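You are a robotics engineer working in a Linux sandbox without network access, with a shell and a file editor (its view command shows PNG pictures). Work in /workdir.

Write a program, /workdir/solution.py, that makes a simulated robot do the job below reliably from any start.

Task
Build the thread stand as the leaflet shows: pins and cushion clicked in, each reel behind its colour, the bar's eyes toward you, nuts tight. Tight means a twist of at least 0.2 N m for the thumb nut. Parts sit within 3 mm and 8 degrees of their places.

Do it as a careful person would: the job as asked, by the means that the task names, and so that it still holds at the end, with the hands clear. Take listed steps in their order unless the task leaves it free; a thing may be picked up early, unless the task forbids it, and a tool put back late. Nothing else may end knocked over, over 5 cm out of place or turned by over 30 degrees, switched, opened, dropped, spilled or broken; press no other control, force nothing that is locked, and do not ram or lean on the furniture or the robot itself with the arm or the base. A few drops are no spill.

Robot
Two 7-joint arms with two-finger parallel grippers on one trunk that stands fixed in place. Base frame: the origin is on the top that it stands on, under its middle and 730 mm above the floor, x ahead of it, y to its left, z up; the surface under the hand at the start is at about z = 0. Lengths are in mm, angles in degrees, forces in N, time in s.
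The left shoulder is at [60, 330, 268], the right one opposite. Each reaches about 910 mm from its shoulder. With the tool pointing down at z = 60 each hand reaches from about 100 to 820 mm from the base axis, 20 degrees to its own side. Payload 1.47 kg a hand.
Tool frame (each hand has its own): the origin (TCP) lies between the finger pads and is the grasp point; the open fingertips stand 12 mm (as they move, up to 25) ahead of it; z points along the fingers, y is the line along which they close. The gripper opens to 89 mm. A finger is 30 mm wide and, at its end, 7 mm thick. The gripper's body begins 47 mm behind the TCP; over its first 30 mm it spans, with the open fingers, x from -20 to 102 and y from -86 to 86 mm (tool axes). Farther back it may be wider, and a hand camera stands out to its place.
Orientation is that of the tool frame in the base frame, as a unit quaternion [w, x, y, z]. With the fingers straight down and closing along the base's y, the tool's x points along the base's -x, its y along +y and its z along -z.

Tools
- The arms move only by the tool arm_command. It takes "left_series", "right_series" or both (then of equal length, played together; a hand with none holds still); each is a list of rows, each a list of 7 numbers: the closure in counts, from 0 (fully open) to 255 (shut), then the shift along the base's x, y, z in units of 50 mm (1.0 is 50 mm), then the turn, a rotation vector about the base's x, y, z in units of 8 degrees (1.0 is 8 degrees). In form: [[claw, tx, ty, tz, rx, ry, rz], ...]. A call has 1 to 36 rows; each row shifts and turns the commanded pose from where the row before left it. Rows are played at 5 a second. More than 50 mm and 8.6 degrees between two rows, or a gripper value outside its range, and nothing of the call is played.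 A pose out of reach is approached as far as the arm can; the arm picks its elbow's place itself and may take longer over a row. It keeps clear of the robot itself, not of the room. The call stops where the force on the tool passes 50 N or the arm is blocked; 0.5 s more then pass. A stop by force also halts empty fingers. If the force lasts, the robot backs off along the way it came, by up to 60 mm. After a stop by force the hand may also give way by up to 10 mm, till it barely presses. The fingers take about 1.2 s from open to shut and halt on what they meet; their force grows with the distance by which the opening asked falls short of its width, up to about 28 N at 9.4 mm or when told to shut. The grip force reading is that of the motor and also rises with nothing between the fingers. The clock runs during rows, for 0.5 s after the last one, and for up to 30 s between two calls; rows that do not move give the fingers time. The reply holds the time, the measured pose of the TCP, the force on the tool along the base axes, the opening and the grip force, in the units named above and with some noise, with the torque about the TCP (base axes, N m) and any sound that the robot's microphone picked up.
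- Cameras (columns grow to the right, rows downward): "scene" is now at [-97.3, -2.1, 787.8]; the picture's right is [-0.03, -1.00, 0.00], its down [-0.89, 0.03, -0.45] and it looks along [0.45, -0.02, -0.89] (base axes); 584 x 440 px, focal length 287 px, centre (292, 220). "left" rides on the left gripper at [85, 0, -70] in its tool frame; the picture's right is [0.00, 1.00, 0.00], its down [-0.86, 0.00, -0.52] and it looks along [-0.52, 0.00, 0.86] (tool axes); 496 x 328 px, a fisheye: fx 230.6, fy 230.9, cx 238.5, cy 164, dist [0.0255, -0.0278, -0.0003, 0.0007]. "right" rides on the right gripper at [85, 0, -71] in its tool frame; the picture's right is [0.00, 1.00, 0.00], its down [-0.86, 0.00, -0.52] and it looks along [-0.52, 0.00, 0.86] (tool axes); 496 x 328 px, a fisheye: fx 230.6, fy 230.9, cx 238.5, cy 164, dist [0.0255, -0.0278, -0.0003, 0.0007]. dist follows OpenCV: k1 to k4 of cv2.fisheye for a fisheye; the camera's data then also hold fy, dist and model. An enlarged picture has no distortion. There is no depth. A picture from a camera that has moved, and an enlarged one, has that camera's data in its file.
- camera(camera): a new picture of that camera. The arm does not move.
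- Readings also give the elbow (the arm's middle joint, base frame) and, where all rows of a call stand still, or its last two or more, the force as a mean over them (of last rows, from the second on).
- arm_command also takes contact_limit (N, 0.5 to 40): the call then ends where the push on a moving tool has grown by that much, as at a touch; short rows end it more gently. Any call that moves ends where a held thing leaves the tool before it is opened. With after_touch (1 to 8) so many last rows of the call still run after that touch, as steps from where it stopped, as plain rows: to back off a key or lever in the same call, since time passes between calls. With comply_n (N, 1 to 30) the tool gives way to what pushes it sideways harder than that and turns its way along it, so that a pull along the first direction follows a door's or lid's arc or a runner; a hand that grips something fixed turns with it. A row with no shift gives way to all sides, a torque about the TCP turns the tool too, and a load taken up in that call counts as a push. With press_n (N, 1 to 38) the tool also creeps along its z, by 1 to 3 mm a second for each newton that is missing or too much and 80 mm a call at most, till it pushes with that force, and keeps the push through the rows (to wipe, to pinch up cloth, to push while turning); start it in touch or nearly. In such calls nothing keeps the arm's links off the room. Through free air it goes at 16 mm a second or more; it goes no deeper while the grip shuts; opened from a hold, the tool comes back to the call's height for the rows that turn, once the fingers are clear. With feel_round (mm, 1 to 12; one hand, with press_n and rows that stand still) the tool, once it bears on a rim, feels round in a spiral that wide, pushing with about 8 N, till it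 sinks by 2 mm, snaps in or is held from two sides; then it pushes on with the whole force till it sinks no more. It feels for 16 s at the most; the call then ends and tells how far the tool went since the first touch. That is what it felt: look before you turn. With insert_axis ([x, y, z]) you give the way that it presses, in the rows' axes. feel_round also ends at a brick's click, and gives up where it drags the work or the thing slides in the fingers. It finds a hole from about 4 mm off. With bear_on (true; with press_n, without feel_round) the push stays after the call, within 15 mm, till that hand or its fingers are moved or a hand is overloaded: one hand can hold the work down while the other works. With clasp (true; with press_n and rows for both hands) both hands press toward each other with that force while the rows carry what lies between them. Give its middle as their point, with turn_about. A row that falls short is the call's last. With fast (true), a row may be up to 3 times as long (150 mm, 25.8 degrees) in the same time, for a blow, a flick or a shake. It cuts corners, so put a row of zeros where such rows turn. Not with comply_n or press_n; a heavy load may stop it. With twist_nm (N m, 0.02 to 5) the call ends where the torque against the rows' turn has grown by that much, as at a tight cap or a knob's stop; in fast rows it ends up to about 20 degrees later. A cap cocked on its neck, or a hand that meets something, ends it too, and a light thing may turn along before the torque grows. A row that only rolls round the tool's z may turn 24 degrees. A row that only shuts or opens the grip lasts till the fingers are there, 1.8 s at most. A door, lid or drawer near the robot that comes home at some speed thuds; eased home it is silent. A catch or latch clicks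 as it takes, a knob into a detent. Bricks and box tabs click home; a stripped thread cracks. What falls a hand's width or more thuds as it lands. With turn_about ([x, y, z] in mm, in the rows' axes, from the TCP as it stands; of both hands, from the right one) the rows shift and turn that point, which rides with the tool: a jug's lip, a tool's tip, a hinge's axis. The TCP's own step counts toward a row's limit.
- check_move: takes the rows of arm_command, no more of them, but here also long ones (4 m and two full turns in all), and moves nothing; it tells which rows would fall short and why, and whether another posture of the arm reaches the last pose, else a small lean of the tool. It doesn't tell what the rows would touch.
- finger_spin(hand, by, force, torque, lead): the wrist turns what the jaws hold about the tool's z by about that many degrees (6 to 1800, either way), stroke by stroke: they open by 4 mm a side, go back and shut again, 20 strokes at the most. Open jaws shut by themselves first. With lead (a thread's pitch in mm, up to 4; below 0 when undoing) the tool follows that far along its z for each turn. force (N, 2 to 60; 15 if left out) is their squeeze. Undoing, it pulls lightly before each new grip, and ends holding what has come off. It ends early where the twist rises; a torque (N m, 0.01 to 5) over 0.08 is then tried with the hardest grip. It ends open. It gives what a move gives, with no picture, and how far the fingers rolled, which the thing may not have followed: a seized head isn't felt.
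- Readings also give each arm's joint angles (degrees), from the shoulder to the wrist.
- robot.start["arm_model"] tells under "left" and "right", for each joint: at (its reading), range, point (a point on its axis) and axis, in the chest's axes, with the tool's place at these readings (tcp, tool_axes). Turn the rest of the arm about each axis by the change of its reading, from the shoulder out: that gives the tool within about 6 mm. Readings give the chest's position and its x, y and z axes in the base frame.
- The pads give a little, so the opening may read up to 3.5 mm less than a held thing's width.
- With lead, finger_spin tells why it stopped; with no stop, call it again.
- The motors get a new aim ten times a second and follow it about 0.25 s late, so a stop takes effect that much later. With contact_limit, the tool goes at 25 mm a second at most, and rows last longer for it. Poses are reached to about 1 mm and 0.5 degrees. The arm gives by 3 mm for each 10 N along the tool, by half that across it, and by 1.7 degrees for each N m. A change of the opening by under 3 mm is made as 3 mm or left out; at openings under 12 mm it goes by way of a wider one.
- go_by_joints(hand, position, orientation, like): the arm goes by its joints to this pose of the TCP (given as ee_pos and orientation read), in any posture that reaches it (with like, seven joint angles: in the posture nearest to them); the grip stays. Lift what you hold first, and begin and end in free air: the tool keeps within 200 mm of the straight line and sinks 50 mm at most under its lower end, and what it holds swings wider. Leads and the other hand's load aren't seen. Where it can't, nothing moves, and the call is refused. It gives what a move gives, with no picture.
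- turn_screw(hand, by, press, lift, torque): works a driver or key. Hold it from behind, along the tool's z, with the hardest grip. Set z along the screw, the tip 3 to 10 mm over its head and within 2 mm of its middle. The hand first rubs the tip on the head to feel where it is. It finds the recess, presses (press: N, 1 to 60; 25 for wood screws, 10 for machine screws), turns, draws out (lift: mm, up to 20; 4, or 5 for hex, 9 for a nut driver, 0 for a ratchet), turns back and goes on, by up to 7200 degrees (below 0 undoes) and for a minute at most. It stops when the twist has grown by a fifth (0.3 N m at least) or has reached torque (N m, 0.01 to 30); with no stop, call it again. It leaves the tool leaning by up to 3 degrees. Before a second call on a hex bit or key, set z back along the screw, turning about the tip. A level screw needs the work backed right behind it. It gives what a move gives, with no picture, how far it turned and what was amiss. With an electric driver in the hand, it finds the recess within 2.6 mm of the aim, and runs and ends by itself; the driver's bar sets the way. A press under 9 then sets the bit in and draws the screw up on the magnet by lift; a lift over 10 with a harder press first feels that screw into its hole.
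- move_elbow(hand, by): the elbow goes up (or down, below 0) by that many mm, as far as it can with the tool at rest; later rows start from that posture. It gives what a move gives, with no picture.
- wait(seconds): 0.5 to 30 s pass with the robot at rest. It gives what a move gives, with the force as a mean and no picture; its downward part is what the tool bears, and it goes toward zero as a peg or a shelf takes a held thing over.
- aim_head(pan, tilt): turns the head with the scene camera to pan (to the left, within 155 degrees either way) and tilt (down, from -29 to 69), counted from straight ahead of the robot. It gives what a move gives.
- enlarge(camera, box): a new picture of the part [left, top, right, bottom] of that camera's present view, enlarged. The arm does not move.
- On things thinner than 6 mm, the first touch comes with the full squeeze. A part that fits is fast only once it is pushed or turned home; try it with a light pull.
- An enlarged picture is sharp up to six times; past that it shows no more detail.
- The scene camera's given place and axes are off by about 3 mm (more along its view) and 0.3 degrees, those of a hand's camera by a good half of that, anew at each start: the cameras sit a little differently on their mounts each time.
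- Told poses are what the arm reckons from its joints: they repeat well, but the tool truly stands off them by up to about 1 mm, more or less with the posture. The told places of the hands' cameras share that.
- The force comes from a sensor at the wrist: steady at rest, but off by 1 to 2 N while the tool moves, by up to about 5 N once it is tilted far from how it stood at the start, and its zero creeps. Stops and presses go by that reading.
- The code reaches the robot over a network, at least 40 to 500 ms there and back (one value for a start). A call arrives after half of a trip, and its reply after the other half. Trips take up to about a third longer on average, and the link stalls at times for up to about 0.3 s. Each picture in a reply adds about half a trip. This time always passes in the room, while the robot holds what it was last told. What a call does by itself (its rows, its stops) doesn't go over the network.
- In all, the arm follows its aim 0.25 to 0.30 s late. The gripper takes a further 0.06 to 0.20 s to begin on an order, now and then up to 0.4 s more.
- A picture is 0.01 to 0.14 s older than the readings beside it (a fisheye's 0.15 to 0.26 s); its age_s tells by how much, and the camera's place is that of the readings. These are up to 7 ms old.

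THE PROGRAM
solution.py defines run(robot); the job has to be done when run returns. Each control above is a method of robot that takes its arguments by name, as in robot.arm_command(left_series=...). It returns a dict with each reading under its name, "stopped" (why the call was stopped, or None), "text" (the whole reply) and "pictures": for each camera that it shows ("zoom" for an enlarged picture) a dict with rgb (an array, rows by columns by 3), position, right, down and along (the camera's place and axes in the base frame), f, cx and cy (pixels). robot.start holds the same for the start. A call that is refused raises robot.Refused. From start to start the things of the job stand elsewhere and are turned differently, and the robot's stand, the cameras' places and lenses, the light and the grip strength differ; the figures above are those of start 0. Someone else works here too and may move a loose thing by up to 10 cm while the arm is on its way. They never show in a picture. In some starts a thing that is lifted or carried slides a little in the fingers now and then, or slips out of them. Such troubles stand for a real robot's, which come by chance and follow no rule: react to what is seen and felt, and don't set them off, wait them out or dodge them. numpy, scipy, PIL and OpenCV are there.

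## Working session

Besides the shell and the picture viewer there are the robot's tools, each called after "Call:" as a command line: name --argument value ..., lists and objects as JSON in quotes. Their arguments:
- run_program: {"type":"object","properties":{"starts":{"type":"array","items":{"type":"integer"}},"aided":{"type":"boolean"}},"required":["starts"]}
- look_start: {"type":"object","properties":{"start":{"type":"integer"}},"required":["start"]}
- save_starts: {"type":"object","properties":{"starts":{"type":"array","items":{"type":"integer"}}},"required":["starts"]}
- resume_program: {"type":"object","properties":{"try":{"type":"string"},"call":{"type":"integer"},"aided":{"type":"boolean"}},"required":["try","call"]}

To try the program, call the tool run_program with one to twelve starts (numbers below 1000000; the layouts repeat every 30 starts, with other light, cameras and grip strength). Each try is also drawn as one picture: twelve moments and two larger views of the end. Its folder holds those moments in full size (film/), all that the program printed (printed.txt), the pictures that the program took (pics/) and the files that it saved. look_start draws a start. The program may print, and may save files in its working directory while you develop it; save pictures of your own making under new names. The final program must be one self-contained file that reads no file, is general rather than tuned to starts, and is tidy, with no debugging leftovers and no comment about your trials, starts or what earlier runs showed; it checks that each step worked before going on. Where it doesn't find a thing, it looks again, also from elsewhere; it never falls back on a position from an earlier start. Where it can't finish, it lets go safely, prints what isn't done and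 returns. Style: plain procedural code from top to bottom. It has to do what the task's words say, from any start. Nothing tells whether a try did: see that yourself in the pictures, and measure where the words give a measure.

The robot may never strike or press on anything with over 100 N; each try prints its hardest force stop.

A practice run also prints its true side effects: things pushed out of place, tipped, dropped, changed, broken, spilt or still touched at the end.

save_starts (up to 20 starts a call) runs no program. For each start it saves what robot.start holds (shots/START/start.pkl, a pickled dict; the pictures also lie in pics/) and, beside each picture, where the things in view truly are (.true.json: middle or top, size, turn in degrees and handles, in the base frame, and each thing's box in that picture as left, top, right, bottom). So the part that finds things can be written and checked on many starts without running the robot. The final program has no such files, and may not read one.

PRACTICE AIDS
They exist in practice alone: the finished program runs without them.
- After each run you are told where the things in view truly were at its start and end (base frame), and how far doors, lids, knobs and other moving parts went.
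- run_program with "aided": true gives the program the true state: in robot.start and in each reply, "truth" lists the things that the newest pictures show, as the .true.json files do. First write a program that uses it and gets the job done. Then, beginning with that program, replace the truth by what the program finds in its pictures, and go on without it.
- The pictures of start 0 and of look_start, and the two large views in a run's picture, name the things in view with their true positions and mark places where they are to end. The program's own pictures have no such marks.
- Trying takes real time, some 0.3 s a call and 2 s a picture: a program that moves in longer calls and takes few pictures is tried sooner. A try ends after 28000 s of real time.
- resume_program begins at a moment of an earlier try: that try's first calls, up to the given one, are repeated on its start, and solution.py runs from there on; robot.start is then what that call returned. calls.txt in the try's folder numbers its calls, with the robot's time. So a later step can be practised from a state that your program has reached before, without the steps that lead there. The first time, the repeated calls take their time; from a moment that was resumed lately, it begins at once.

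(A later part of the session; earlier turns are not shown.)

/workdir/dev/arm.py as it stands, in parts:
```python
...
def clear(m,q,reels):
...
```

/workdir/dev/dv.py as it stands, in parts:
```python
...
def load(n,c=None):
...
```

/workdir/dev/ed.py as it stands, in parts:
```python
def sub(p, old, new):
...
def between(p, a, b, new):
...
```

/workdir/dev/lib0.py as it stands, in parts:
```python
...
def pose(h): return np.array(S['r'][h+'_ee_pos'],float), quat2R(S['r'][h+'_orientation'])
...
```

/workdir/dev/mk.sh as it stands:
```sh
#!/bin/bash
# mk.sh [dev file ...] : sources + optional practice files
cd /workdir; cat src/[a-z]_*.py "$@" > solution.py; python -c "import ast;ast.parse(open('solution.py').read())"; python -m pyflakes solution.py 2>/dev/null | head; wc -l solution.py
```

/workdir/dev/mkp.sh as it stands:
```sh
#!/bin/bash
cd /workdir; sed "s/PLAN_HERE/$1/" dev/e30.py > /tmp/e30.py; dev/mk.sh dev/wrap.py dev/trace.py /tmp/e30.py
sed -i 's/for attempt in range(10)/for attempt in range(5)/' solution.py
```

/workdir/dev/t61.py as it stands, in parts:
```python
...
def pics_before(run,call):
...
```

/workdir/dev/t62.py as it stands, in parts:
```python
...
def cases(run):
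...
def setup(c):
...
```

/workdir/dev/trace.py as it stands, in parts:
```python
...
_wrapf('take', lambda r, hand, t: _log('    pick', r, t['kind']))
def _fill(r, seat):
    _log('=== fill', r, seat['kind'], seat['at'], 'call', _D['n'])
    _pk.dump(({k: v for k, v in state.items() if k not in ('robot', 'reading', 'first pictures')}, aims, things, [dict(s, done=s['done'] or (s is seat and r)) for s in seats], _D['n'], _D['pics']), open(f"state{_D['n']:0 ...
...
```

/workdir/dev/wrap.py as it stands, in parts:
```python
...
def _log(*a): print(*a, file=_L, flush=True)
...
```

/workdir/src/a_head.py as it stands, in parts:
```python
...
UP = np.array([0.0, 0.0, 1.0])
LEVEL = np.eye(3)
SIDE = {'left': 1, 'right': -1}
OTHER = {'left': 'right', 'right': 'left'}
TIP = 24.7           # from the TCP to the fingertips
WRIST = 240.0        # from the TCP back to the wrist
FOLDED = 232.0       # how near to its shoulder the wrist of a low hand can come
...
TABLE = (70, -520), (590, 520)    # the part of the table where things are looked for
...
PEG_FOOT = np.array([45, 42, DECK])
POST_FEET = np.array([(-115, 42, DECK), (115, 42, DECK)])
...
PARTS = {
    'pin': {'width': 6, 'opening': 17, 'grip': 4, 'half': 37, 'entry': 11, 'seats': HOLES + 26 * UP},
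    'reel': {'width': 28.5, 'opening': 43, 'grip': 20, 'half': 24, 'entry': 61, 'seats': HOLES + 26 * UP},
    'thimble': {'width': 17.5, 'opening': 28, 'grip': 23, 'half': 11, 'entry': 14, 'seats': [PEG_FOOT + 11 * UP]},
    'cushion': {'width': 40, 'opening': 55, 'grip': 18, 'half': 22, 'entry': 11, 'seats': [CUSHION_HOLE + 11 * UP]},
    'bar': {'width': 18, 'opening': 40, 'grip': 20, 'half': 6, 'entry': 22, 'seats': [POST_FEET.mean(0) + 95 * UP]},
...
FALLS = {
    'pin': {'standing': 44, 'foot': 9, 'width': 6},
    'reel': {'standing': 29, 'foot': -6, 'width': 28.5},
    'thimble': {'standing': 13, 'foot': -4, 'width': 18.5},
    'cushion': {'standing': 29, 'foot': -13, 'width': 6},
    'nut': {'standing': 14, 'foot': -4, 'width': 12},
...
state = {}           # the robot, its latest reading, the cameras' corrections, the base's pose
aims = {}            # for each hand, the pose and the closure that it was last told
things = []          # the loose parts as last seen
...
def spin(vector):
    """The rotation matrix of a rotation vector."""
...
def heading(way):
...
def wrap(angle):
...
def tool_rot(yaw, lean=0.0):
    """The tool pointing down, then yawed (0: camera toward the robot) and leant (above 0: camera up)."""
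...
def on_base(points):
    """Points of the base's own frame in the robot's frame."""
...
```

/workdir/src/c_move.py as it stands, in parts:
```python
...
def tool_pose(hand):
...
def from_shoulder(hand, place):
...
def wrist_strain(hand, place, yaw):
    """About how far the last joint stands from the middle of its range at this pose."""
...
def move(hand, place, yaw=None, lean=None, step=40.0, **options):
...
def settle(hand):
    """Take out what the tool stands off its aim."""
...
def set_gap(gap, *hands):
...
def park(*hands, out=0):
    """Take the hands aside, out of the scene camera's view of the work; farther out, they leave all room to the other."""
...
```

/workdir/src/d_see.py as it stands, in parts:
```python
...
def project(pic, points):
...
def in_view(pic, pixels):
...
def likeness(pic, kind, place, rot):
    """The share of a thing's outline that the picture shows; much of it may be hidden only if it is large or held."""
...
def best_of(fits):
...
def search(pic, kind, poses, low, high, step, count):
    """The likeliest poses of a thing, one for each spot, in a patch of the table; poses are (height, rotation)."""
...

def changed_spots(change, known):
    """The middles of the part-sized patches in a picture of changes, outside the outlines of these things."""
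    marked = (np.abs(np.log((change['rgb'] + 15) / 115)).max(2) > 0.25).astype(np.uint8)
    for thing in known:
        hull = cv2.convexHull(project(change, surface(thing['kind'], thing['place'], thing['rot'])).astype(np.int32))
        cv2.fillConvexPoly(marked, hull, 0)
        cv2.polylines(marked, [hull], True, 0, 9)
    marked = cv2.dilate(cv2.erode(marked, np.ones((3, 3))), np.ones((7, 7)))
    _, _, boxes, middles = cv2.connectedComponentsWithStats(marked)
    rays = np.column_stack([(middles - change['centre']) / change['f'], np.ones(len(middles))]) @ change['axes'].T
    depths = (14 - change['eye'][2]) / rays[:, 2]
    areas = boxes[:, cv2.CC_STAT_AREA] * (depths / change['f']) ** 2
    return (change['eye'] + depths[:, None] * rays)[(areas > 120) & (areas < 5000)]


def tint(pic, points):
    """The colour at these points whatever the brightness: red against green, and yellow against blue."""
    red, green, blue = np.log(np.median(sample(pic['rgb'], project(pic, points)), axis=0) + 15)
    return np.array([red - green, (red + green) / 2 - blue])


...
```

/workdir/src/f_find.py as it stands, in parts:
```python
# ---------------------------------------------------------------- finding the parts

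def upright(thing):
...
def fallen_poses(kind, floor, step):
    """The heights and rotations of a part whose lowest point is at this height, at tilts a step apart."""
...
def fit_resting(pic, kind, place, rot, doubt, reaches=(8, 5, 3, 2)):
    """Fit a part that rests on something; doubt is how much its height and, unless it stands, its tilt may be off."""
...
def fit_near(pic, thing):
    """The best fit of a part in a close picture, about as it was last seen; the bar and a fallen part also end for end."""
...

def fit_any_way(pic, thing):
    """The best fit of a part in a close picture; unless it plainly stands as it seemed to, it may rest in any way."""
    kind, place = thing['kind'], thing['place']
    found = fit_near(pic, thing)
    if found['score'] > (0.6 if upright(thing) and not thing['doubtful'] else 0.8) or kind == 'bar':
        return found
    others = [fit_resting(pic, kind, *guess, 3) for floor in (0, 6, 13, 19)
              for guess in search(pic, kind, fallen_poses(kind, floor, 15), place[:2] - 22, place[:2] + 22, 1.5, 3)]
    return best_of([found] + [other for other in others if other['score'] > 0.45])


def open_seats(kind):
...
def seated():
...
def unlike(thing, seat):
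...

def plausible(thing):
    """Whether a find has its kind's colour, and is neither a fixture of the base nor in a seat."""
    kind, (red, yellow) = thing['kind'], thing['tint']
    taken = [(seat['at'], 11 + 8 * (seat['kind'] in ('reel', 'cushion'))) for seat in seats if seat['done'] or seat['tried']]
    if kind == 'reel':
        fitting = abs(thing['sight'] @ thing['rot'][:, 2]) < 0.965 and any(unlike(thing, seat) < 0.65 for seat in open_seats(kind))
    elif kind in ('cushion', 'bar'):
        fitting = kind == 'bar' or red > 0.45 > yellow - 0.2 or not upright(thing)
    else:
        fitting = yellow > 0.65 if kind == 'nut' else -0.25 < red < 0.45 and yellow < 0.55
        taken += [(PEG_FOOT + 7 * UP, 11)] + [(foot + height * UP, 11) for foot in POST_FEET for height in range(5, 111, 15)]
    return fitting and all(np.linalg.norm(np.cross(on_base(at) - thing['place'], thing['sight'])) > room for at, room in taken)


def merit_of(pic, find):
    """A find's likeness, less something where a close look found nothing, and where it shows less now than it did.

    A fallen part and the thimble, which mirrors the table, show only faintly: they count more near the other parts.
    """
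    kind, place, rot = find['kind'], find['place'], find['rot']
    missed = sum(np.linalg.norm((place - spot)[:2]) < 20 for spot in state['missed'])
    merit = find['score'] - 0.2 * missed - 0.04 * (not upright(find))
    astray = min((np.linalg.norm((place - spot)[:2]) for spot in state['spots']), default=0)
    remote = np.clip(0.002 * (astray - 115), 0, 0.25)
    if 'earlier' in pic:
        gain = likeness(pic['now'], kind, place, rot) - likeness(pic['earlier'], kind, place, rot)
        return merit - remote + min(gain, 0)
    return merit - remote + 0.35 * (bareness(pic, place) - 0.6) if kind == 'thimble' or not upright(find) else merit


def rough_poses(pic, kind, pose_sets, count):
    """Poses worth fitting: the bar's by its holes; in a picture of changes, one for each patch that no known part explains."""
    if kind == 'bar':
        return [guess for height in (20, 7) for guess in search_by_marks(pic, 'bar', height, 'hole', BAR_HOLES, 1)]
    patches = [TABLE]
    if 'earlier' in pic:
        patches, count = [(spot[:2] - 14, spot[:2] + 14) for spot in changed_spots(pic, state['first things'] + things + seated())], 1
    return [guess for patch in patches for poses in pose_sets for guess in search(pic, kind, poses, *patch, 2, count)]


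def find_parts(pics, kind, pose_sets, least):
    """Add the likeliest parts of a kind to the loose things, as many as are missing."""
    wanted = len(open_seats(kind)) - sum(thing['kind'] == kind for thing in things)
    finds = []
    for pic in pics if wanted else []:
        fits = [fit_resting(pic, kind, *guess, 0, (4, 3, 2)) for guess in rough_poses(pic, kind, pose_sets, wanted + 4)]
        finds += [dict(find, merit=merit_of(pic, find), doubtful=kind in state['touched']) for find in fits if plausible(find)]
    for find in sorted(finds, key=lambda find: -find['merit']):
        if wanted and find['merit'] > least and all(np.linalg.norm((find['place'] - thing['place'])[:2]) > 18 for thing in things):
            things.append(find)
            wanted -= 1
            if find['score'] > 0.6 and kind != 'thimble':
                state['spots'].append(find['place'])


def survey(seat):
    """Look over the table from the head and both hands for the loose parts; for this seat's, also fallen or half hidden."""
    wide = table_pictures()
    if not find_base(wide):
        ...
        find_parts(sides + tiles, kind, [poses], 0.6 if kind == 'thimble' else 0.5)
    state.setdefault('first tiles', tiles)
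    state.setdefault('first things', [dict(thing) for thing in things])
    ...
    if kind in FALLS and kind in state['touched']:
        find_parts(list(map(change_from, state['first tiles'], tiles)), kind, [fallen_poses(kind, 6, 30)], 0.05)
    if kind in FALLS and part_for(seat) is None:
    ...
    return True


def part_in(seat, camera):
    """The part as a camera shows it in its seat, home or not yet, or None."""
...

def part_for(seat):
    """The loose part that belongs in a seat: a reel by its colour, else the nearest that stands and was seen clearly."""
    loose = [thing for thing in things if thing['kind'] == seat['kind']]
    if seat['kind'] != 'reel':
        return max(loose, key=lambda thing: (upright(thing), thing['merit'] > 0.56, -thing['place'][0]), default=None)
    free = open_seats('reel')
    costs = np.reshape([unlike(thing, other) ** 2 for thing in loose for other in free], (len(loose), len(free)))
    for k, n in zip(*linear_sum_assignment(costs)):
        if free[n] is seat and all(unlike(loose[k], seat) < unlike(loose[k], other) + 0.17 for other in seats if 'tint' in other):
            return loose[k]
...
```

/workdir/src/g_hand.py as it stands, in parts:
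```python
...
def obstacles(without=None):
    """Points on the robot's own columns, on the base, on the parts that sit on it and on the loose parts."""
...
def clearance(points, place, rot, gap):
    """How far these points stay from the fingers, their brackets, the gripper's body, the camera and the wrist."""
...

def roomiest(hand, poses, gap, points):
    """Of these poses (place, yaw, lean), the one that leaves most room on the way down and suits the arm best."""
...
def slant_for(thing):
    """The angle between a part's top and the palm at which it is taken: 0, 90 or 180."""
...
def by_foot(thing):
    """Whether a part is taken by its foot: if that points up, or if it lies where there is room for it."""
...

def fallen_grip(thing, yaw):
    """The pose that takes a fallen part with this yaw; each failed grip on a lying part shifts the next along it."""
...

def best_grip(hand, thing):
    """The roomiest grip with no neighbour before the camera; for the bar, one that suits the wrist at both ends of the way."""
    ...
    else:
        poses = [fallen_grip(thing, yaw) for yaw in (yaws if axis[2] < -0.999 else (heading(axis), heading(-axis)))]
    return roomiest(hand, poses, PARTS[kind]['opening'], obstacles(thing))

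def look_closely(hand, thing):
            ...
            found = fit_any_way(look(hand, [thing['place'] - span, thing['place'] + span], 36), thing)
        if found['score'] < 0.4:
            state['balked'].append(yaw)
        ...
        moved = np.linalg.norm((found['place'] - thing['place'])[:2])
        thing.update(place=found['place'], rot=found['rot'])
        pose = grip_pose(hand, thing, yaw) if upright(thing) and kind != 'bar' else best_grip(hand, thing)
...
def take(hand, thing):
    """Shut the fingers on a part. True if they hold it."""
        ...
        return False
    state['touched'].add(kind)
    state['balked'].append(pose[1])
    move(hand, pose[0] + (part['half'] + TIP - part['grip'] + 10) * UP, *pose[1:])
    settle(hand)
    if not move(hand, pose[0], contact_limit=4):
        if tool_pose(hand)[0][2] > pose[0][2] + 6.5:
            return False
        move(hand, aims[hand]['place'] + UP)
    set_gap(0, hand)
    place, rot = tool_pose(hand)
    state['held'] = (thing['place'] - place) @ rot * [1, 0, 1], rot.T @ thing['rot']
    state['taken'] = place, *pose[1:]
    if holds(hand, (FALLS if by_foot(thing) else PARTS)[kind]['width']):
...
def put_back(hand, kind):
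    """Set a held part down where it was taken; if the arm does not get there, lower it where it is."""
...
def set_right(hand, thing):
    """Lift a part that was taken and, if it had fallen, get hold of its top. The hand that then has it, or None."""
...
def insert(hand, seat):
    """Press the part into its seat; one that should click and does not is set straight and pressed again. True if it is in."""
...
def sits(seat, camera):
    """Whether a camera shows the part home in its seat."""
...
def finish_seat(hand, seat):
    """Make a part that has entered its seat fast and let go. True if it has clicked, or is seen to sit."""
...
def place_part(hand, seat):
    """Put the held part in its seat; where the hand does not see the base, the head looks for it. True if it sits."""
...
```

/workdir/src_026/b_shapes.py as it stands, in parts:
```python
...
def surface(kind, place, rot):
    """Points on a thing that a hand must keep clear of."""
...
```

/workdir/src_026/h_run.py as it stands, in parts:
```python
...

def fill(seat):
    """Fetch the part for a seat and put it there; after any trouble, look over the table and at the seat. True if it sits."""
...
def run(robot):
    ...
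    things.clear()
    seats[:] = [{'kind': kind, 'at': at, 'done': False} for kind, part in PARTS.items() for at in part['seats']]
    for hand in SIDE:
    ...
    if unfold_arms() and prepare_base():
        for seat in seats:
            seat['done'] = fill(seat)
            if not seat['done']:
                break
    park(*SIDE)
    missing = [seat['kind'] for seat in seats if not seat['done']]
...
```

View /workdir/pics/o.png

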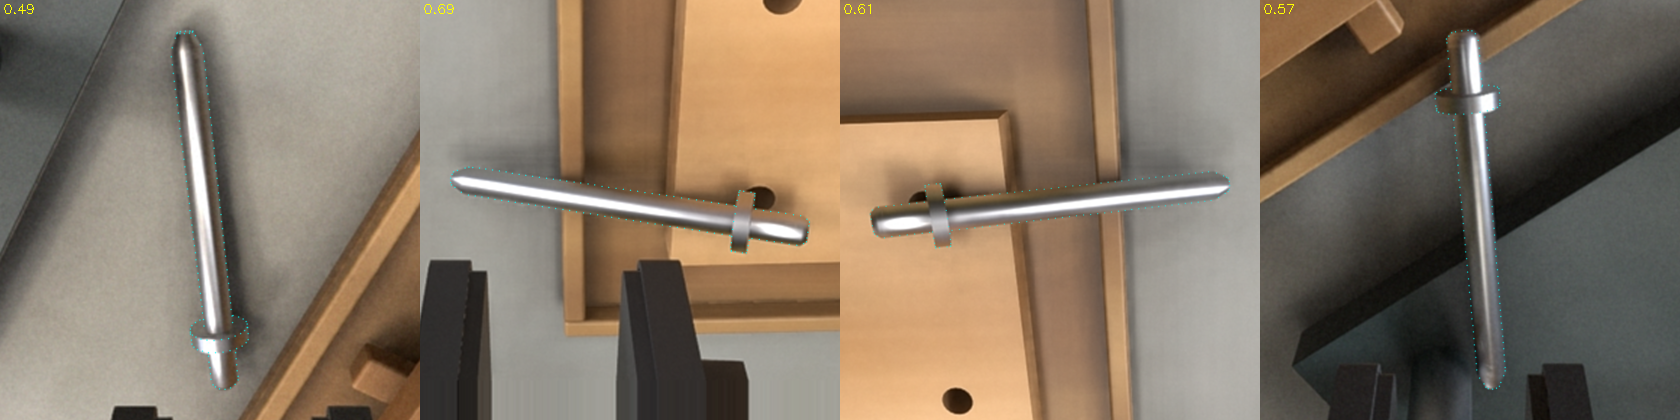

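```bash
cd /workdir; cat > /tmp/p.py <<'E'
exec(open('/workdir/dev/ed.py').read())
between('src/d_see.py','def changed_spots','def tint','''def changed_patches(change, known):
    """The middle and the heading of each part-sized patch in a picture of changes, outside the outlines of these things."""
    marked = (np.abs(np.log((change['rgb'] + 15) / 115)).max(2) > 0.25).astype(np.uint8)
    for thing in known:
        hull = cv2.convexHull(project(change, surface(thing['kind'], thing['place'], thing['rot'])).astype(np.int32))
        cv2.fillConvexPoly(marked, hull, 0)
        cv2.polylines(marked, [hull], True, 0, 9)
    count, labels = cv2.connectedComponents(cv2.dilate(cv2.erode(marked, np.ones((3, 3))), np.ones((7, 7))))
    patches = []
    for label in range(1, count):
        pixels = np.argwhere(labels == label)[:, ::-1] + 0.5
        rays = np.column_stack([(pixels - change['centre']) / change['f'], np.ones(len(pixels))]) @ change['axes'].T
        depths = (14 - change['eye'][2]) / rays[:, 2:]
        points = change['eye'] + depths * rays
        if 120 < np.sum((depths / change['f']) ** 2) < 5000:
            patches.append((points.mean(0), heading(np.linalg.eigh(np.cov(points.T))[1][:, 2])))
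    return patches


''')
between('src/f_find.py',"    patches = [TABLE]","def find_parts","""    if 'earlier' not in pic:
        return [guess for poses in pose_sets for guess in search(pic, kind, poses, *TABLE, 2, count)]
    patches = changed_patches(pic, state['first things'] + things + seated())
    if kind == 'pin':
        return [(middle, spin(angle * UP) @ spin([0, tilt, 0])) for middle, angle in patches for tilt in (-90, 90)]
    return [guess for middle, _ in patches for guess in search(pic, kind, *pose_sets, middle[:2] - 14, middle[:2] + 14, 2, 1)]


""")
sub('src/f_find.py','''def fit_any_way(pic, thing):
    """The best fit of a part in a close picture; unless it plainly stands as it seemed to, it may rest in any way."""
    kind, place = thing['kind'], thing['place']
''','''def fit_lying_pin(pic, thing):
    """The best fit of a lying pin, whose outline is faint: finely, at the heights and slopes that look alike from where it was seen."""
    sight, axis = thing['sight'], thing['rot'][:, 2]
    across = np.cross(sight, axis) / np.linalg.norm(np.cross(sight, axis))
    rots = [spin(turn * UP) @ spin(slope * across) @ thing['rot'] for slope in range(0, 360, 10) for turn in (-3, -1.5, 0, 1.5, 3)]
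    fits = []
    for height in range(4, 35, 5):
        middle = thing['place'] + (height - thing['place'][2]) / sight[2] * sight
        poses = [(height, rot) for rot in rots if abs(rot[2, 2]) * PARTS['pin']['half'] < min(height, 22)]
        fits += [fit_resting(pic, 'pin', *guess, 3, (4, 3, 2)) for guess in search(pic, 'pin', poses, middle[:2] - 13, middle[:2] + 13, 0.6, 4)]
    return best_of(filter(plausible, fits))


def fit_any_way(pic, thing):
    """The best fit of a part in a close picture; unless it plainly stands as it seemed to, it may rest in any way."""
    kind, place = thing['kind'], thing['place']
    if kind == 'pin':
        return fit_near(pic, thing) if upright(thing) else fit_lying_pin(pic, thing)
''')
E
python /tmp/p.py; OMP_NUM_THREADS=1 timeout 550 python dev/t62b.py '026*' pin; cat > dev/t69.py <<'E'
exec(open('/workdir/dev/t62.py').read().split("if __name__")[0])
exec(open('/workdir/dev/t61.py').read().split("if __name__")[0].split('\n',2)[2])
def job(x):
    run,a,b,p=x; p=np.array(p,float); out=[]
    c=[c for c in cases(run) if c['kind']=='pin'][0]; seat,P=setup(c)
    for x in seats: x['tried']=x is seat
    state['first things']=pickle.load(open(sorted(glob.glob(f"/workdir/runs/{run}/state*.pkl"))[0],'rb'))[2]+[dict(kind='pin',place=q,rot=LEVEL) for q in state['spots'] if abs(q[2]-44)<1]
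    things[:]=[]; find_parts(list(map(change_from,state['first pictures'],P[3:]))[2:],'pin',[[]],0.05); th=things[0]
    print(run,'scene',th['place'],heading(th['rot'][:,2]),th['merit'],'T',p)
    for c,who,cam,n in pics_before(run,b):
        if c>a and 'look_closely' in who:
            pic=load(run+'/'+n)
            if in_view(pic,project(pic,p)):
                t=time.process_time(); f=fit_any_way(pic,th)
                if 'place' not in f: print(run,n,'none'); continue
                print(run,n,f['place'],np.degrees(np.arccos(f['rot'][2,2])).round(),'%.1f sc %.2f'%(heading(f['rot'][:,2]),f['score']),f['tint'],round(time.process_time()-t),flush=True)
cv2.setNumThreads(1)
with Pool(2) as p: p.map(job,(('026_start3',210,333,(272,-260,19)),('026_start1',230,346,(296,-207,5)),('026_start9',209,319,(339,-60,18))),1)
E
OMP_NUM_THREADS=1 python dev/t69.py
```

```text
1  p042 pin     n14 T [([296, -207, 5], 93)] TRUE [291, -205, 14] t90 s0.30 m0.26 FALSE [314, -191, 14] t90 s0.10 m0.06; [563, -439, 14] t90 s0.11 m0.05 2s
3  p039 pin     n4 T [([272, -260, 19], 107)] TRUE [267, -262, 14] t90 s0.21 m0.17 FALSE  1s
9  p039 pin     n14 T [([339, -60, 18], 84)] TRUE [342, -62, 14] t90 s0.32 m0.28 FALSE [577, -426, 14] t90 s0.14 m-0.11; [585, -475, 14] t90 s0.11 m-0.20 2s
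026_start3 scene [ 266.94 -262.08   14.  ] -4.44741435442714 0.17270903144846353 T [ 272. -260.   19.]
026_start3 p082 [ 272.38 -259.61   19.33] 107.0 -179.1 sc 0.67 [0.19 0.39] 7
026_start1 scene [ 290.73 -205.46   14.  ] 33.824583195406156 0.26036937402178945 T [ 296. -207.    5.]
026_start1 p101 [ 299.28 -206.47    8.13] 92.0 30.9 sc 0.40 [0.04 0.05] 10
026_start3 p098 [ 271.95 -260.47   19.96] 108.0 -179.8 sc 0.60 [0.19 0.26] 7
026_start9 scene [341.5  -61.51  14.  ] 59.1833709177346 0.2846472872937785 T [339. -60.  18.]
026_start9 p098 [339.19 -60.25  17.87] 84.0 62.0 sc 0.57 [0.01 0.01] 9
026_start3 p099 [ 272.43 -260.44   20.59] 108.0 -179.6 sc 0.57 [0.19 0.23] 7
026_start3 p115 [ 272.9  -259.35   19.5 ] 107.0 -179.3 sc 0.65 [0.22 0.37] 7
026_start3 p131 [ 272.42 -260.18   19.9 ] 108.0 -179.8 sc 0.66 [0.18 0.21] 6
026_start3 p147 [ 273.97 -263.26    7.99] 100.0 179.7 sc 0.33 [0.23 0.37] 4
```

```bash
cd /workdir; cat > /tmp/p.py <<'E'
exec(open('/workdir/dev/ed.py').read())
between('src/f_find.py','def plausible','def merit_of','''def coloured(find):
    """Whether a find has the colour of its kind; a reel seen end-on does not show it."""
    kind, (red, yellow) = find['kind'], find['tint']
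    if kind == 'reel':
        return abs(find['sight'] @ find['rot'][:, 2]) < 0.965 and any(unlike(find, seat) < 0.65 for seat in open_seats(kind))
    steel = -0.25 < red < 0.45 and yellow < 0.55
    return {'pin': steel, 'thimble': steel, 'cushion': red > 0.45 > yellow - 0.2 or not upright(find), 'nut': yellow > 0.65}.get(kind, True)


def loose(find):
    """Whether a find is neither in a seat nor, if it is small, a fixture of the base."""
    taken = [(seat['at'], 11 + 8 * (seat['kind'] in ('reel', 'cushion'))) for seat in seats if seat['done'] or seat['tried']]
    if find['kind'] in ('pin', 'thimble', 'nut'):
        taken += [(PEG_FOOT + 7 * UP, 11)] + [(foot + height * UP, 11) for foot in POST_FEET for height in range(5, 111, 15)]
    return all(np.linalg.norm(np.cross(on_base(at) - find['place'], find['sight'])) > room for at, room in taken)


''')
sub('src/f_find.py','filter(plausible, fits)','filter(coloured, fits)')
sub('src/f_find.py','for find in fits if plausible(find)]','for find in fits if coloured(find) and loose(find)]')
between('src/f_find.py',"    if 'earlier' in pic:\n        gain","    return merit - remote + 0.35","""    if 'earlier' in pic:
        return merit - remote + 0.3 - max(0, likeness(pic['earlier'], kind, place, rot) - likeness(pic['now'], kind, place, rot))
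""")
sub('src/f_find.py',"[fallen_poses(kind, 6, 30)], 0.05)","[fallen_poses(kind, 6, 30)], 0.2)")
sub('src/f_find.py',"    loose = [thing for","    parts = [thing for")
s=open('/workdir/src/f_find.py').read(); i=s.index('def part_for'); s=s[:i]+s[i:].replace('max(loose','max(parts').replace('in loose','in parts').replace('len(loose)','len(parts)').replace('loose[k]','parts[k]'); open('/workdir/src/f_find.py','w').write(s)

between('src/g_hand.py','def roomiest','# ------','''def room_at(pose, gap, points):
    """The clearance of the hand on its way down to a pose (place, yaw, lean)."""
    return min(clearance(points, pose[0] + up * UP, tool_rot(*pose[1:]), gap) for up in (0, 25, 50))


def roomiest(hand, poses, gap, points):
    """Of these poses, the one that leaves most room, suits the arm best and is least like those that have failed."""
    def merit(pose):
        place, yaw, lean = pose
        roll = wrist_strain(hand, place, yaw)
        cramped = max(0, FOLDED - 8 - np.linalg.norm(from_shoulder(hand, place - WRIST * tool_rot(yaw, lean)[:, 2])))
        balked = sum(max(0, 1 - abs(wrap(2 * (yaw - other))) / 90) + (abs(wrap(yaw - other)) < 40) for other in state['balked'])
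        return min(room_at(pose, gap, points), 9) - 0.01 * roll - 0.5 * max(roll - 135, 0) - 0.2 * abs(lean) - cramped - 5 * balked

    return max(poses, key=merit)


''')
between('src/g_hand.py','def fallen_grip','def best_grip','''def fallen_grip(thing, yaw, askew):
    """The pose that takes a fallen part with this yaw, leant askew to it; each failed grip on a lying part shifts the next along it."""
    kind, axis, slant = thing['kind'], thing['rot'][:, 2], slant_for(thing)
    toward = tool_rot(yaw)[:, 0] @ axis
    lean = float(np.clip(np.copysign(slant, toward) - np.degrees(np.arctan2(toward, axis[2])), -20, 20)) + askew
    if slant != 90:
        along = FALLS[kind]['foot'] if slant else PARTS[kind]['grip'] - TIP
    else:
        along = FALLS[kind]['foot'] - 15 if by_foot(thing) else (0, 0.8, -0.2, 0.4)[len(state['balked']) % 4] * PARTS[kind]['half']
    return thing['place'] + along * axis - tool_rot(yaw, lean) @ [-0.3 * askew, 0, TIP - 7 * (slant == 90)], yaw, lean


''')
sub('src/g_hand.py',"""        poses = [fallen_grip(thing, yaw) for yaw in (yaws if axis[2] < -0.999 else (heading(axis), heading(-axis)))]
""","""        poses = [fallen_grip(thing, yaw, askew) for yaw in (yaws if axis[2] < -0.999 else (heading(axis), heading(-axis)))
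                 for askew in ((0, -15, 15, 30) if slant_for(thing) == 90 and not by_foot(thing) else (0,))]
        poses = [pose for pose in poses if -21 < pose[2] < 36]
""")
sub('src/g_hand.py',"        if found['score'] < 0.4:","        if found['score'] < (0.3 if kind == 'pin' and not upright(thing) else 0.4):")
sub('src/g_hand.py',"thing.update(place=found['place'], rot=found['rot'])","thing.update(place=found['place'], rot=found['rot'], sight=found['sight'])")
between('src/g_hand.py',"    state['touched'].add(kind)","        move(hand, aims[hand]['place'] + UP)","""    state['balked'].append(pose[1])
    if not upright(thing) and room_at(pose, part['opening'], obstacles(thing)) < -1.5 * len(state['balked']):
        return False
    state['touched'].add(kind)
    if not move(hand, pose[0] + (part['half'] + TIP - part['grip'] + 10) * UP, *pose[1:], contact_limit=6):
        return False
    settle(hand)
    if not move(hand, pose[0], contact_limit=4):
        if tool_pose(hand)[0][2] > pose[0][2] + 6.5 + 0.2 * part['width'] * (slant_for(thing) == 90):
            return False
""")
between('src/h_run.py','def fill','def run','''def fill(seat, attempts):
    """Fetch the part for a seat and put it there; after any trouble, look over the table and at the seat. True if it sits."""
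    state.update(balked=[], missed=[])
    for _ in range(attempts):
        if part_for(seat) is None and not survey(seat):
            continue
        entered = part_in(seat, 'scene') if seat['tried'] else None
        thing = entered or part_for(seat)
        if thing is None:
            state['missed'].clear()
            continue
        hand = 'left' if thing['place'][1] > 0 else 'right'
        park(OTHER[hand], out=90)
        state['clicked'] = False
        if take(hand, thing):
            seat['tried'] = True
            if entered and insert(hand, seat):
                if finish_seat(hand, seat):
                    return True
            else:
                holder = set_right(hand, thing)
                if holder and place_part(holder, seat):
                    return True
        for hand in filter(holds, SIDE):
            put_back(hand, seat['kind'])
        things.clear()
    return False


def build():
    """Fill the seats kind by kind; a seat that gives trouble waits till the others of its kind are done."""
    for kind in PARTS:
        for attempts in (2, 3, 7):
            for seat in open_seats(kind):
                seat['done'] = fill(seat, attempts)
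        if open_seats(kind):
            return


''')
sub('src/h_run.py',"""        for seat in seats:
            seat['done'] = fill(seat)
            if not seat['done']:
                break
""","""        build()
""")
sub('src/h_run.py',"'done': False}","'done': False, 'tried': False}")
sub('dev/trace.py',"def _fill(r, seat):","def _fill(r, seat, *a):")
sub('dev/trace.py',"'first pictures'","'first tiles'")
E
python /tmp/p.py; dev/mk.sh dev/wrap.py dev/trace.py; grep -n "state\['seat'\]\|plausible" src/*
```

```text
1449 solution.py
```

```bash
cd /workdir; cat > dev/e30.py <<'E'


# ---- practice: only some seats, with made drops
_PLAN = PLAN_HERE
_fill0, _bring0 = fill, bring
_rng = np.random.default_rng(int(_tm.time() * 1000) % 100000)
def fill(seat, attempts):
    k = [s is seat for s in seats].index(True)
    _D['k'] = k
    return k in _PLAN and _fill0(seat, min(attempts, 3))
def bring(hand, seat):
    if _PLAN[_D['k']]:
        _PLAN[_D['k']] -= 1
        here = aims[hand]['place']; share = max(0, _rng.uniform(-0.6, 0.7))
        if share: move(hand, [*here[:2], 205]); move(hand, [*(here + share * (on_base(seat['at']) - here))[:2], 205])
        else: move(hand, [*(here[:2] + _rng.uniform(-4, 4, 2) * 0), _rng.uniform(100, 205)]); move(hand, aims[hand]['place'] + [*_rng.uniform(-6, 6, 2), 0])
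        set_gap(PARTS[seat['kind']]['opening'], hand); set_gap(0, hand)
        _log('    DROP', seat['kind'], tool_pose(hand)[0])
        return False
    return _bring0(hand, seat)
def build():
    for kind in PARTS:
        for attempts in (2, 3, 3):
            for seat in open_seats(kind):
                seat['done'] = bool(fill(seat, attempts))
E
cat > dev/mkp.sh <<'E'
#!/bin/bash
cd /workdir; sed "s/PLAN_HERE/$1/" dev/e30.py > /tmp/e30.py; dev/mk.sh dev/wrap.py dev/trace.py /tmp/e30.py
E
cat dev/s.sh; dev/mkp.sh '{**{k:0 for k in range(17)},1:1,3:1,6:1,8:1,12:1,13:1,15:1}'
```

```text
#!/bin/bash
# s.sh run : one-line summary of the steps
python - "$@" <<'P'
import sys,re,glob
for pat in sys.argv[1:]:
  for d in sorted(glob.glob('/workdir/runs/'+pat), key=lambda d:int(d.split('start')[1])):
    out=[]; ev=''
    for l in open(d+'/log.txt'):
        if l.startswith('=== fill'):
            w=l.split(); out.append(f"{w[3][:2]}{'' if w[2]=='True' else '!FAIL'}@{w[-1]}{'['+ev+']' if ev else ''}"); ev=''
        elif l.startswith('REFUSED'): ev+='R'
        elif l.startswith('    pick False'): ev+='p'
        elif l.startswith('    insert False'): ev+='i'
        elif l.startswith('    sits False'): ev+='s'
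        elif l.startswith('    hand_over'): ev+='U' if 'True' in l else 'V'
        elif l.startswith('    DROP'): ev+='D'
        elif l.startswith('    held False'): ev+='h'
        elif l.startswith('    base_in None'): ev+='b'
        elif l.startswith('    find_base False'): ev+='F'
        elif l.startswith('    mount') and 'False' in l: ev+='M'
        elif l.startswith('Traceback'): ev+='EXC'
        elif l[0] in ' 0123456789' and not l.startswith('    '):
            if 'thud' in l: ev+='T'
            if 'blocked' in l or 'leant' in l: ev+='X'
            if 'out of reach' in l: ev+='O'
            if 'passed' in l or 'force limit' in l: ev+='N'
            if re.search(r'go_ travel<put_back', l): ev+='u'
            if re.search(r'arm press_home', l) and not ev.endswith('H'): ev+='H'
            if re.search(r'no longer|has left|leaves|slipped', l): ev+='L'
    print(d.split('/')[-1], ' '.join(out), ev)
P
1474 solution.py
```

Call:
run_program --starts '[7,14,17,19]' --aided true

```text
start 7: the program ran to its end; ended at 3649 s after 1564 calls; force stops 4, the hardest at 50 N; side effects: pressed on job shelves with the arm or base; picture: runs/029_start7/film.png
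truly, at the start (base frame, mm): thread stand base middle [269.0, 9.0, 64.0], turned 86.0 degrees; cotton reel middle [275.0, 223.0, 30.0], turned 0.0 degrees; cotton reel middle [215.0, 287.0, 30.0], turned 0.0 degrees; cotton reel middle [335.0, 223.0, 30.0], turned 0.0 degrees; cotton reel middle [215.0, 223.0, 30.0], turned 0.0 degrees; cotton reel middle [335.0, 287.0, 30.0], turned 0.0 degrees; cotton reel middle [275.0, 287.0, 30.0], turned 0.0 degrees; thimble middle [364.0, -340.0, 17.0], turned 13.0 degrees; guide bar middle [305.0, -220.0, 20.0], turned 0.0 degrees; reel pin middle [200.0, -265.0, 45.0], turned 0.0 degrees; reel pin middle [200.0, -310.0, 45.0], turned 0.0 degrees; reel pin middle [235.0, -265.0, 45.0], turned 0.0 degrees; reel pin middle [235.0, -310.0, 45.0], turned 0.0 degrees; reel pin middle [270.0, -265.0, 45.0], turned 0.0 degrees; reel pin middle [270.0, -310.0, 45.0], turned 0.0 degrees; pin cushion middle [319.0, -288.0, 30.0], turned 0.0 degrees
truly, at the end (base frame, mm): thread stand base middle [239.0, 0.0, 64.0], turned -88.0 degrees; cotton reel middle [262.0, 226.0, 19.0], turned -127.0 degrees; cotton reel middle [208.0, 65.0, 43.0], turned -77.0 degrees; cotton reel middle [209.0, 21.0, 43.0], turned 29.0 degrees; cotton reel middle [211.0, -22.0, 43.0], turned -59.0 degrees; cotton reel middle [212.0, -65.0, 40.0], turned -174.0 degrees; cotton reel middle [214.0, -108.0, 40.0], turned -114.0 degrees; thimble middle [283.0, -44.0, 27.0], turned -159.0 degrees; guide bar middle [277.0, 2.0, 111.0], turned -88.0 degrees; reel pin middle [169.0, -308.0, 17.0], turned 105.0 degrees; reel pin middle [260.0, -174.0, 5.0], turned 98.0 degrees; reel pin middle [210.0, -22.0, 42.0], turned 54.0 degrees; pin cushion middle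 [280.0, 42.0, 27.0], turned 45.0 degrees; thumb nut middle [122.0, 2.0, 13.0], turned 162.0 degrees; thumb nut middle [278.0, 116.0, 124.0], turned 31.0 degrees; pin tray middle [307.0, -271.0, 10.0], turned -90.0 degrees
Not done: pin, pin, reel, nut

start 14: the program ran to its end; ended at 2705 s after 998 calls; force stops 0; side effects: none; picture: runs/029_start14/film.png
truly, at the start (base frame, mm): thread stand base middle [248.0, 16.0, 64.0], turned 160.0 degrees; cotton reel middle [275.0, 223.0, 30.0], turned 0.0 degrees; cotton reel middle [215.0, 287.0, 30.0], turned 0.0 degrees; cotton reel middle [335.0, 223.0, 30.0], turned 0.0 degrees; cotton reel middle [215.0, 223.0, 30.0], turned 0.0 degrees; cotton reel middle [335.0, 287.0, 30.0], turned 0.0 degrees; cotton reel middle [275.0, 287.0, 30.0], turned 0.0 degrees; thimble middle [337.0, -405.0, 11.0], turned 17.0 degrees; guide bar middle [305.0, -220.0, 20.0], turned 0.0 degrees; reel pin middle [200.0, -265.0, 45.0], turned 0.0 degrees; reel pin middle [200.0, -310.0, 45.0], turned 0.0 degrees; reel pin middle [235.0, -265.0, 45.0], turned 0.0 degrees; reel pin middle [235.0, -310.0, 45.0], turned 0.0 degrees; reel pin middle [270.0, -265.0, 45.0], turned 0.0 degrees; reel pin middle [270.0, -310.0, 45.0], turned 0.0 degrees; pin cushion middle [319.0, -288.0, 30.0], turned 0.0 degrees
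truly, at the end (base frame, mm): thread stand base middle [240.0, -5.0, 64.0], turned -91.0 degrees; cotton reel middle [212.0, 103.0, 43.0], turned -46.0 degrees; cotton reel middle [211.0, 61.0, 43.0], turned -70.0 degrees; cotton reel middle [210.0, 17.0, 43.0], turned -28.0 degrees; cotton reel middle [210.0, -26.0, 43.0], turned -67.0 degrees; cotton reel middle [209.0, -69.0, 43.0], turned -90.0 degrees; cotton reel middle [207.0, -112.0, 40.0], turned -73.0 degrees; thimble middle [281.0, -51.0, 27.0], turned 105.0 degrees; guide bar middle [278.0, -6.0, 111.0], turned -92.0 degrees; reel pin middle [208.0, -69.0, 42.0], turned -159.0 degrees; reel pin middle [212.0, 103.0, 42.0], turned 169.0 degrees; reel pin middle [210.0, 17.0, 42.0], turned -23.0 degrees; reel pin middle [211.0, 60.0, 42.0], turned -18.0 degrees; reel pin middle [209.0, -26.0, 42.0], turned 42.0 degrees; reel pin middle [252.0, -129.0, 19.0], turned 168.0 degrees; pin cushion middle [283.0, 34.0, 27.0], turned -75.0 degrees
Not done: pin

start 17: the program ran to its end; ended at 4189 s after 1781 calls; force stops 0; side effects: none; picture: runs/029_start17/film.png
truly, at the start (base frame, mm): thread stand base middle [330.0, 118.0, 64.0], turned 18.0 degrees; cotton reel middle [377.0, 317.0, 30.0], turned 5.0 degrees; cotton reel middle [312.0, 375.0, 30.0], turned 5.0 degrees; cotton reel middle [437.0, 322.0, 30.0], turned 5.0 degrees; cotton reel middle [317.0, 311.0, 30.0], turned 5.0 degrees; cotton reel middle [431.0, 386.0, 30.0], turned 5.0 degrees; cotton reel middle [372.0, 381.0, 30.0], turned 5.0 degrees; thimble middle [475.0, -188.0, 17.0], turned 0.0 degrees; guide bar middle [405.0, -120.0, 20.0], turned 0.0 degrees; reel pin middle [300.0, -165.0, 45.0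], turned 0.0 degrees; reel pin middle [300.0, -210.0, 45.0], turned 0.0 degrees; reel pin middle [335.0, -165.0, 45.0], turned 0.0 degrees; reel pin middle [335.0, -210.0, 45.0], turned 0.0 degrees; reel pin middle [370.0, -165.0, 45.0], turned 0.0 degrees; reel pin middle [370.0, -210.0, 45.0], turned 0.0 degrees; pin cushion middle [419.0, -188.0, 30.0], turned 0.0 degrees
truly, at the end (base frame, mm): thread stand base middle [324.0, 88.0, 64.0], turned -88.0 degrees; cotton reel middle [290.0, 194.0, 43.0], turned -117.0 degrees; cotton reel middle [291.0, 153.0, 43.0], turned -90.0 degrees; cotton reel middle [293.0, 109.0, 43.0], turned -24.0 degrees; cotton reel middle [295.0, 66.0, 43.0], turned -82.0 degrees; cotton reel middle [296.0, 21.0, 43.0], turned -114.0 degrees; cotton reel middle [298.0, -21.0, 40.0], turned -119.0 degrees; thimble middle [367.0, 45.0, 27.0], turned 79.0 degrees; guide bar middle [361.0, 90.0, 111.0], turned -88.0 degrees; reel pin middle [324.0, 31.0, 21.0], turned -179.0 degrees; reel pin middle [290.0, 195.0, 42.0], turned 130.0 degrees; reel pin middle [292.0, 152.0, 42.0], turned 44.0 degrees; reel pin middle [293.0, 109.0, 42.0], turned 72.0 degrees; reel pin middle [294.0, 66.0, 42.0], turned 52.0 degrees; reel pin middle [296.0, 22.0, 42.0], turned -159.0 degrees; pin cushion middle [507.0, 66.0, 17.0], turned -84.0 degrees
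Not done: pin, cushion, nut

start 19: the program ran to its end; ended at 3633 s after 1562 calls; force stops 0; side effects: none; picture: runs/029_start19/film.png
truly, at the start (base frame, mm): thread stand base middle [315.0, -9.0, 64.0], turned 169.0 degrees; cotton reel middle [325.0, 173.0, 30.0], turned 0.0 degrees; cotton reel middle [265.0, 237.0, 30.0], turned 0.0 degrees; cotton reel middle [385.0, 173.0, 30.0], turned 0.0 degrees; cotton reel middle [265.0, 173.0, 30.0], turned 0.0 degrees; cotton reel middle [385.0, 237.0, 30.0], turned 0.0 degrees; cotton reel middle [325.0, 237.0, 30.0], turned 0.0 degrees; thimble middle [339.0, -438.0, 9.0], turned -173.0 degrees; guide bar middle [355.0, -270.0, 20.0], turned 0.0 degrees; reel pin middle [250.0, -315.0, 45.0], turned 0.0 degrees; reel pin middle [250.0, -360.0, 45.0], turned 0.0 degrees; reel pin middle [285.0, -315.0, 45.0], turned 0.0 degrees; reel pin middle [285.0, -360.0, 45.0], turned 0.0 degrees; reel pin middle [320.0, -315.0, 45.0], turned 0.0 degrees; reel pin middle [320.0, -360.0, 45.0], turned 0.0 degrees; pin cushion middle [369.0, -338.0, 30.0], turned 0.0 degrees
truly, at the end (base frame, mm): thread stand base middle [273.0, -47.0, 64.0], turned -92.0 degrees; cotton reel middle [247.0, 62.0, 43.0], turned -1.0 degrees; cotton reel middle [245.0, 18.0, 43.0], turned -41.0 degrees; cotton reel middle [243.0, -24.0, 43.0], turned -11.0 degrees; cotton reel middle [242.0, -67.0, 43.0], turned -68.0 degrees; cotton reel middle [241.0, -111.0, 40.0], turned -84.0 degrees; cotton reel middle [238.0, -154.0, 40.0], turned -112.0 degrees; thimble middle [313.0, -94.0, 27.0], turned 83.0 degrees; guide bar middle [357.0, -270.0, 20.0], turned 0.0 degrees; reel pin middle [247.0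, 62.0, 42.0], turned 153.0 degrees; reel pin middle [254.0, -196.0, 14.0], turned 1.0 degrees; reel pin middle [245.0, 19.0, 42.0], turned 49.0 degrees; reel pin middle [244.0, -24.0, 42.0], turned 36.0 degrees; reel pin middle [368.0, -304.0, 23.0], turned -43.0 degrees; reel pin middle [242.0, -67.0, 42.0], turned 60.0 degrees; pin cushion middle [316.0, -8.0, 27.0], turned -3.0 degrees
Not done: pin, pin, bar
```

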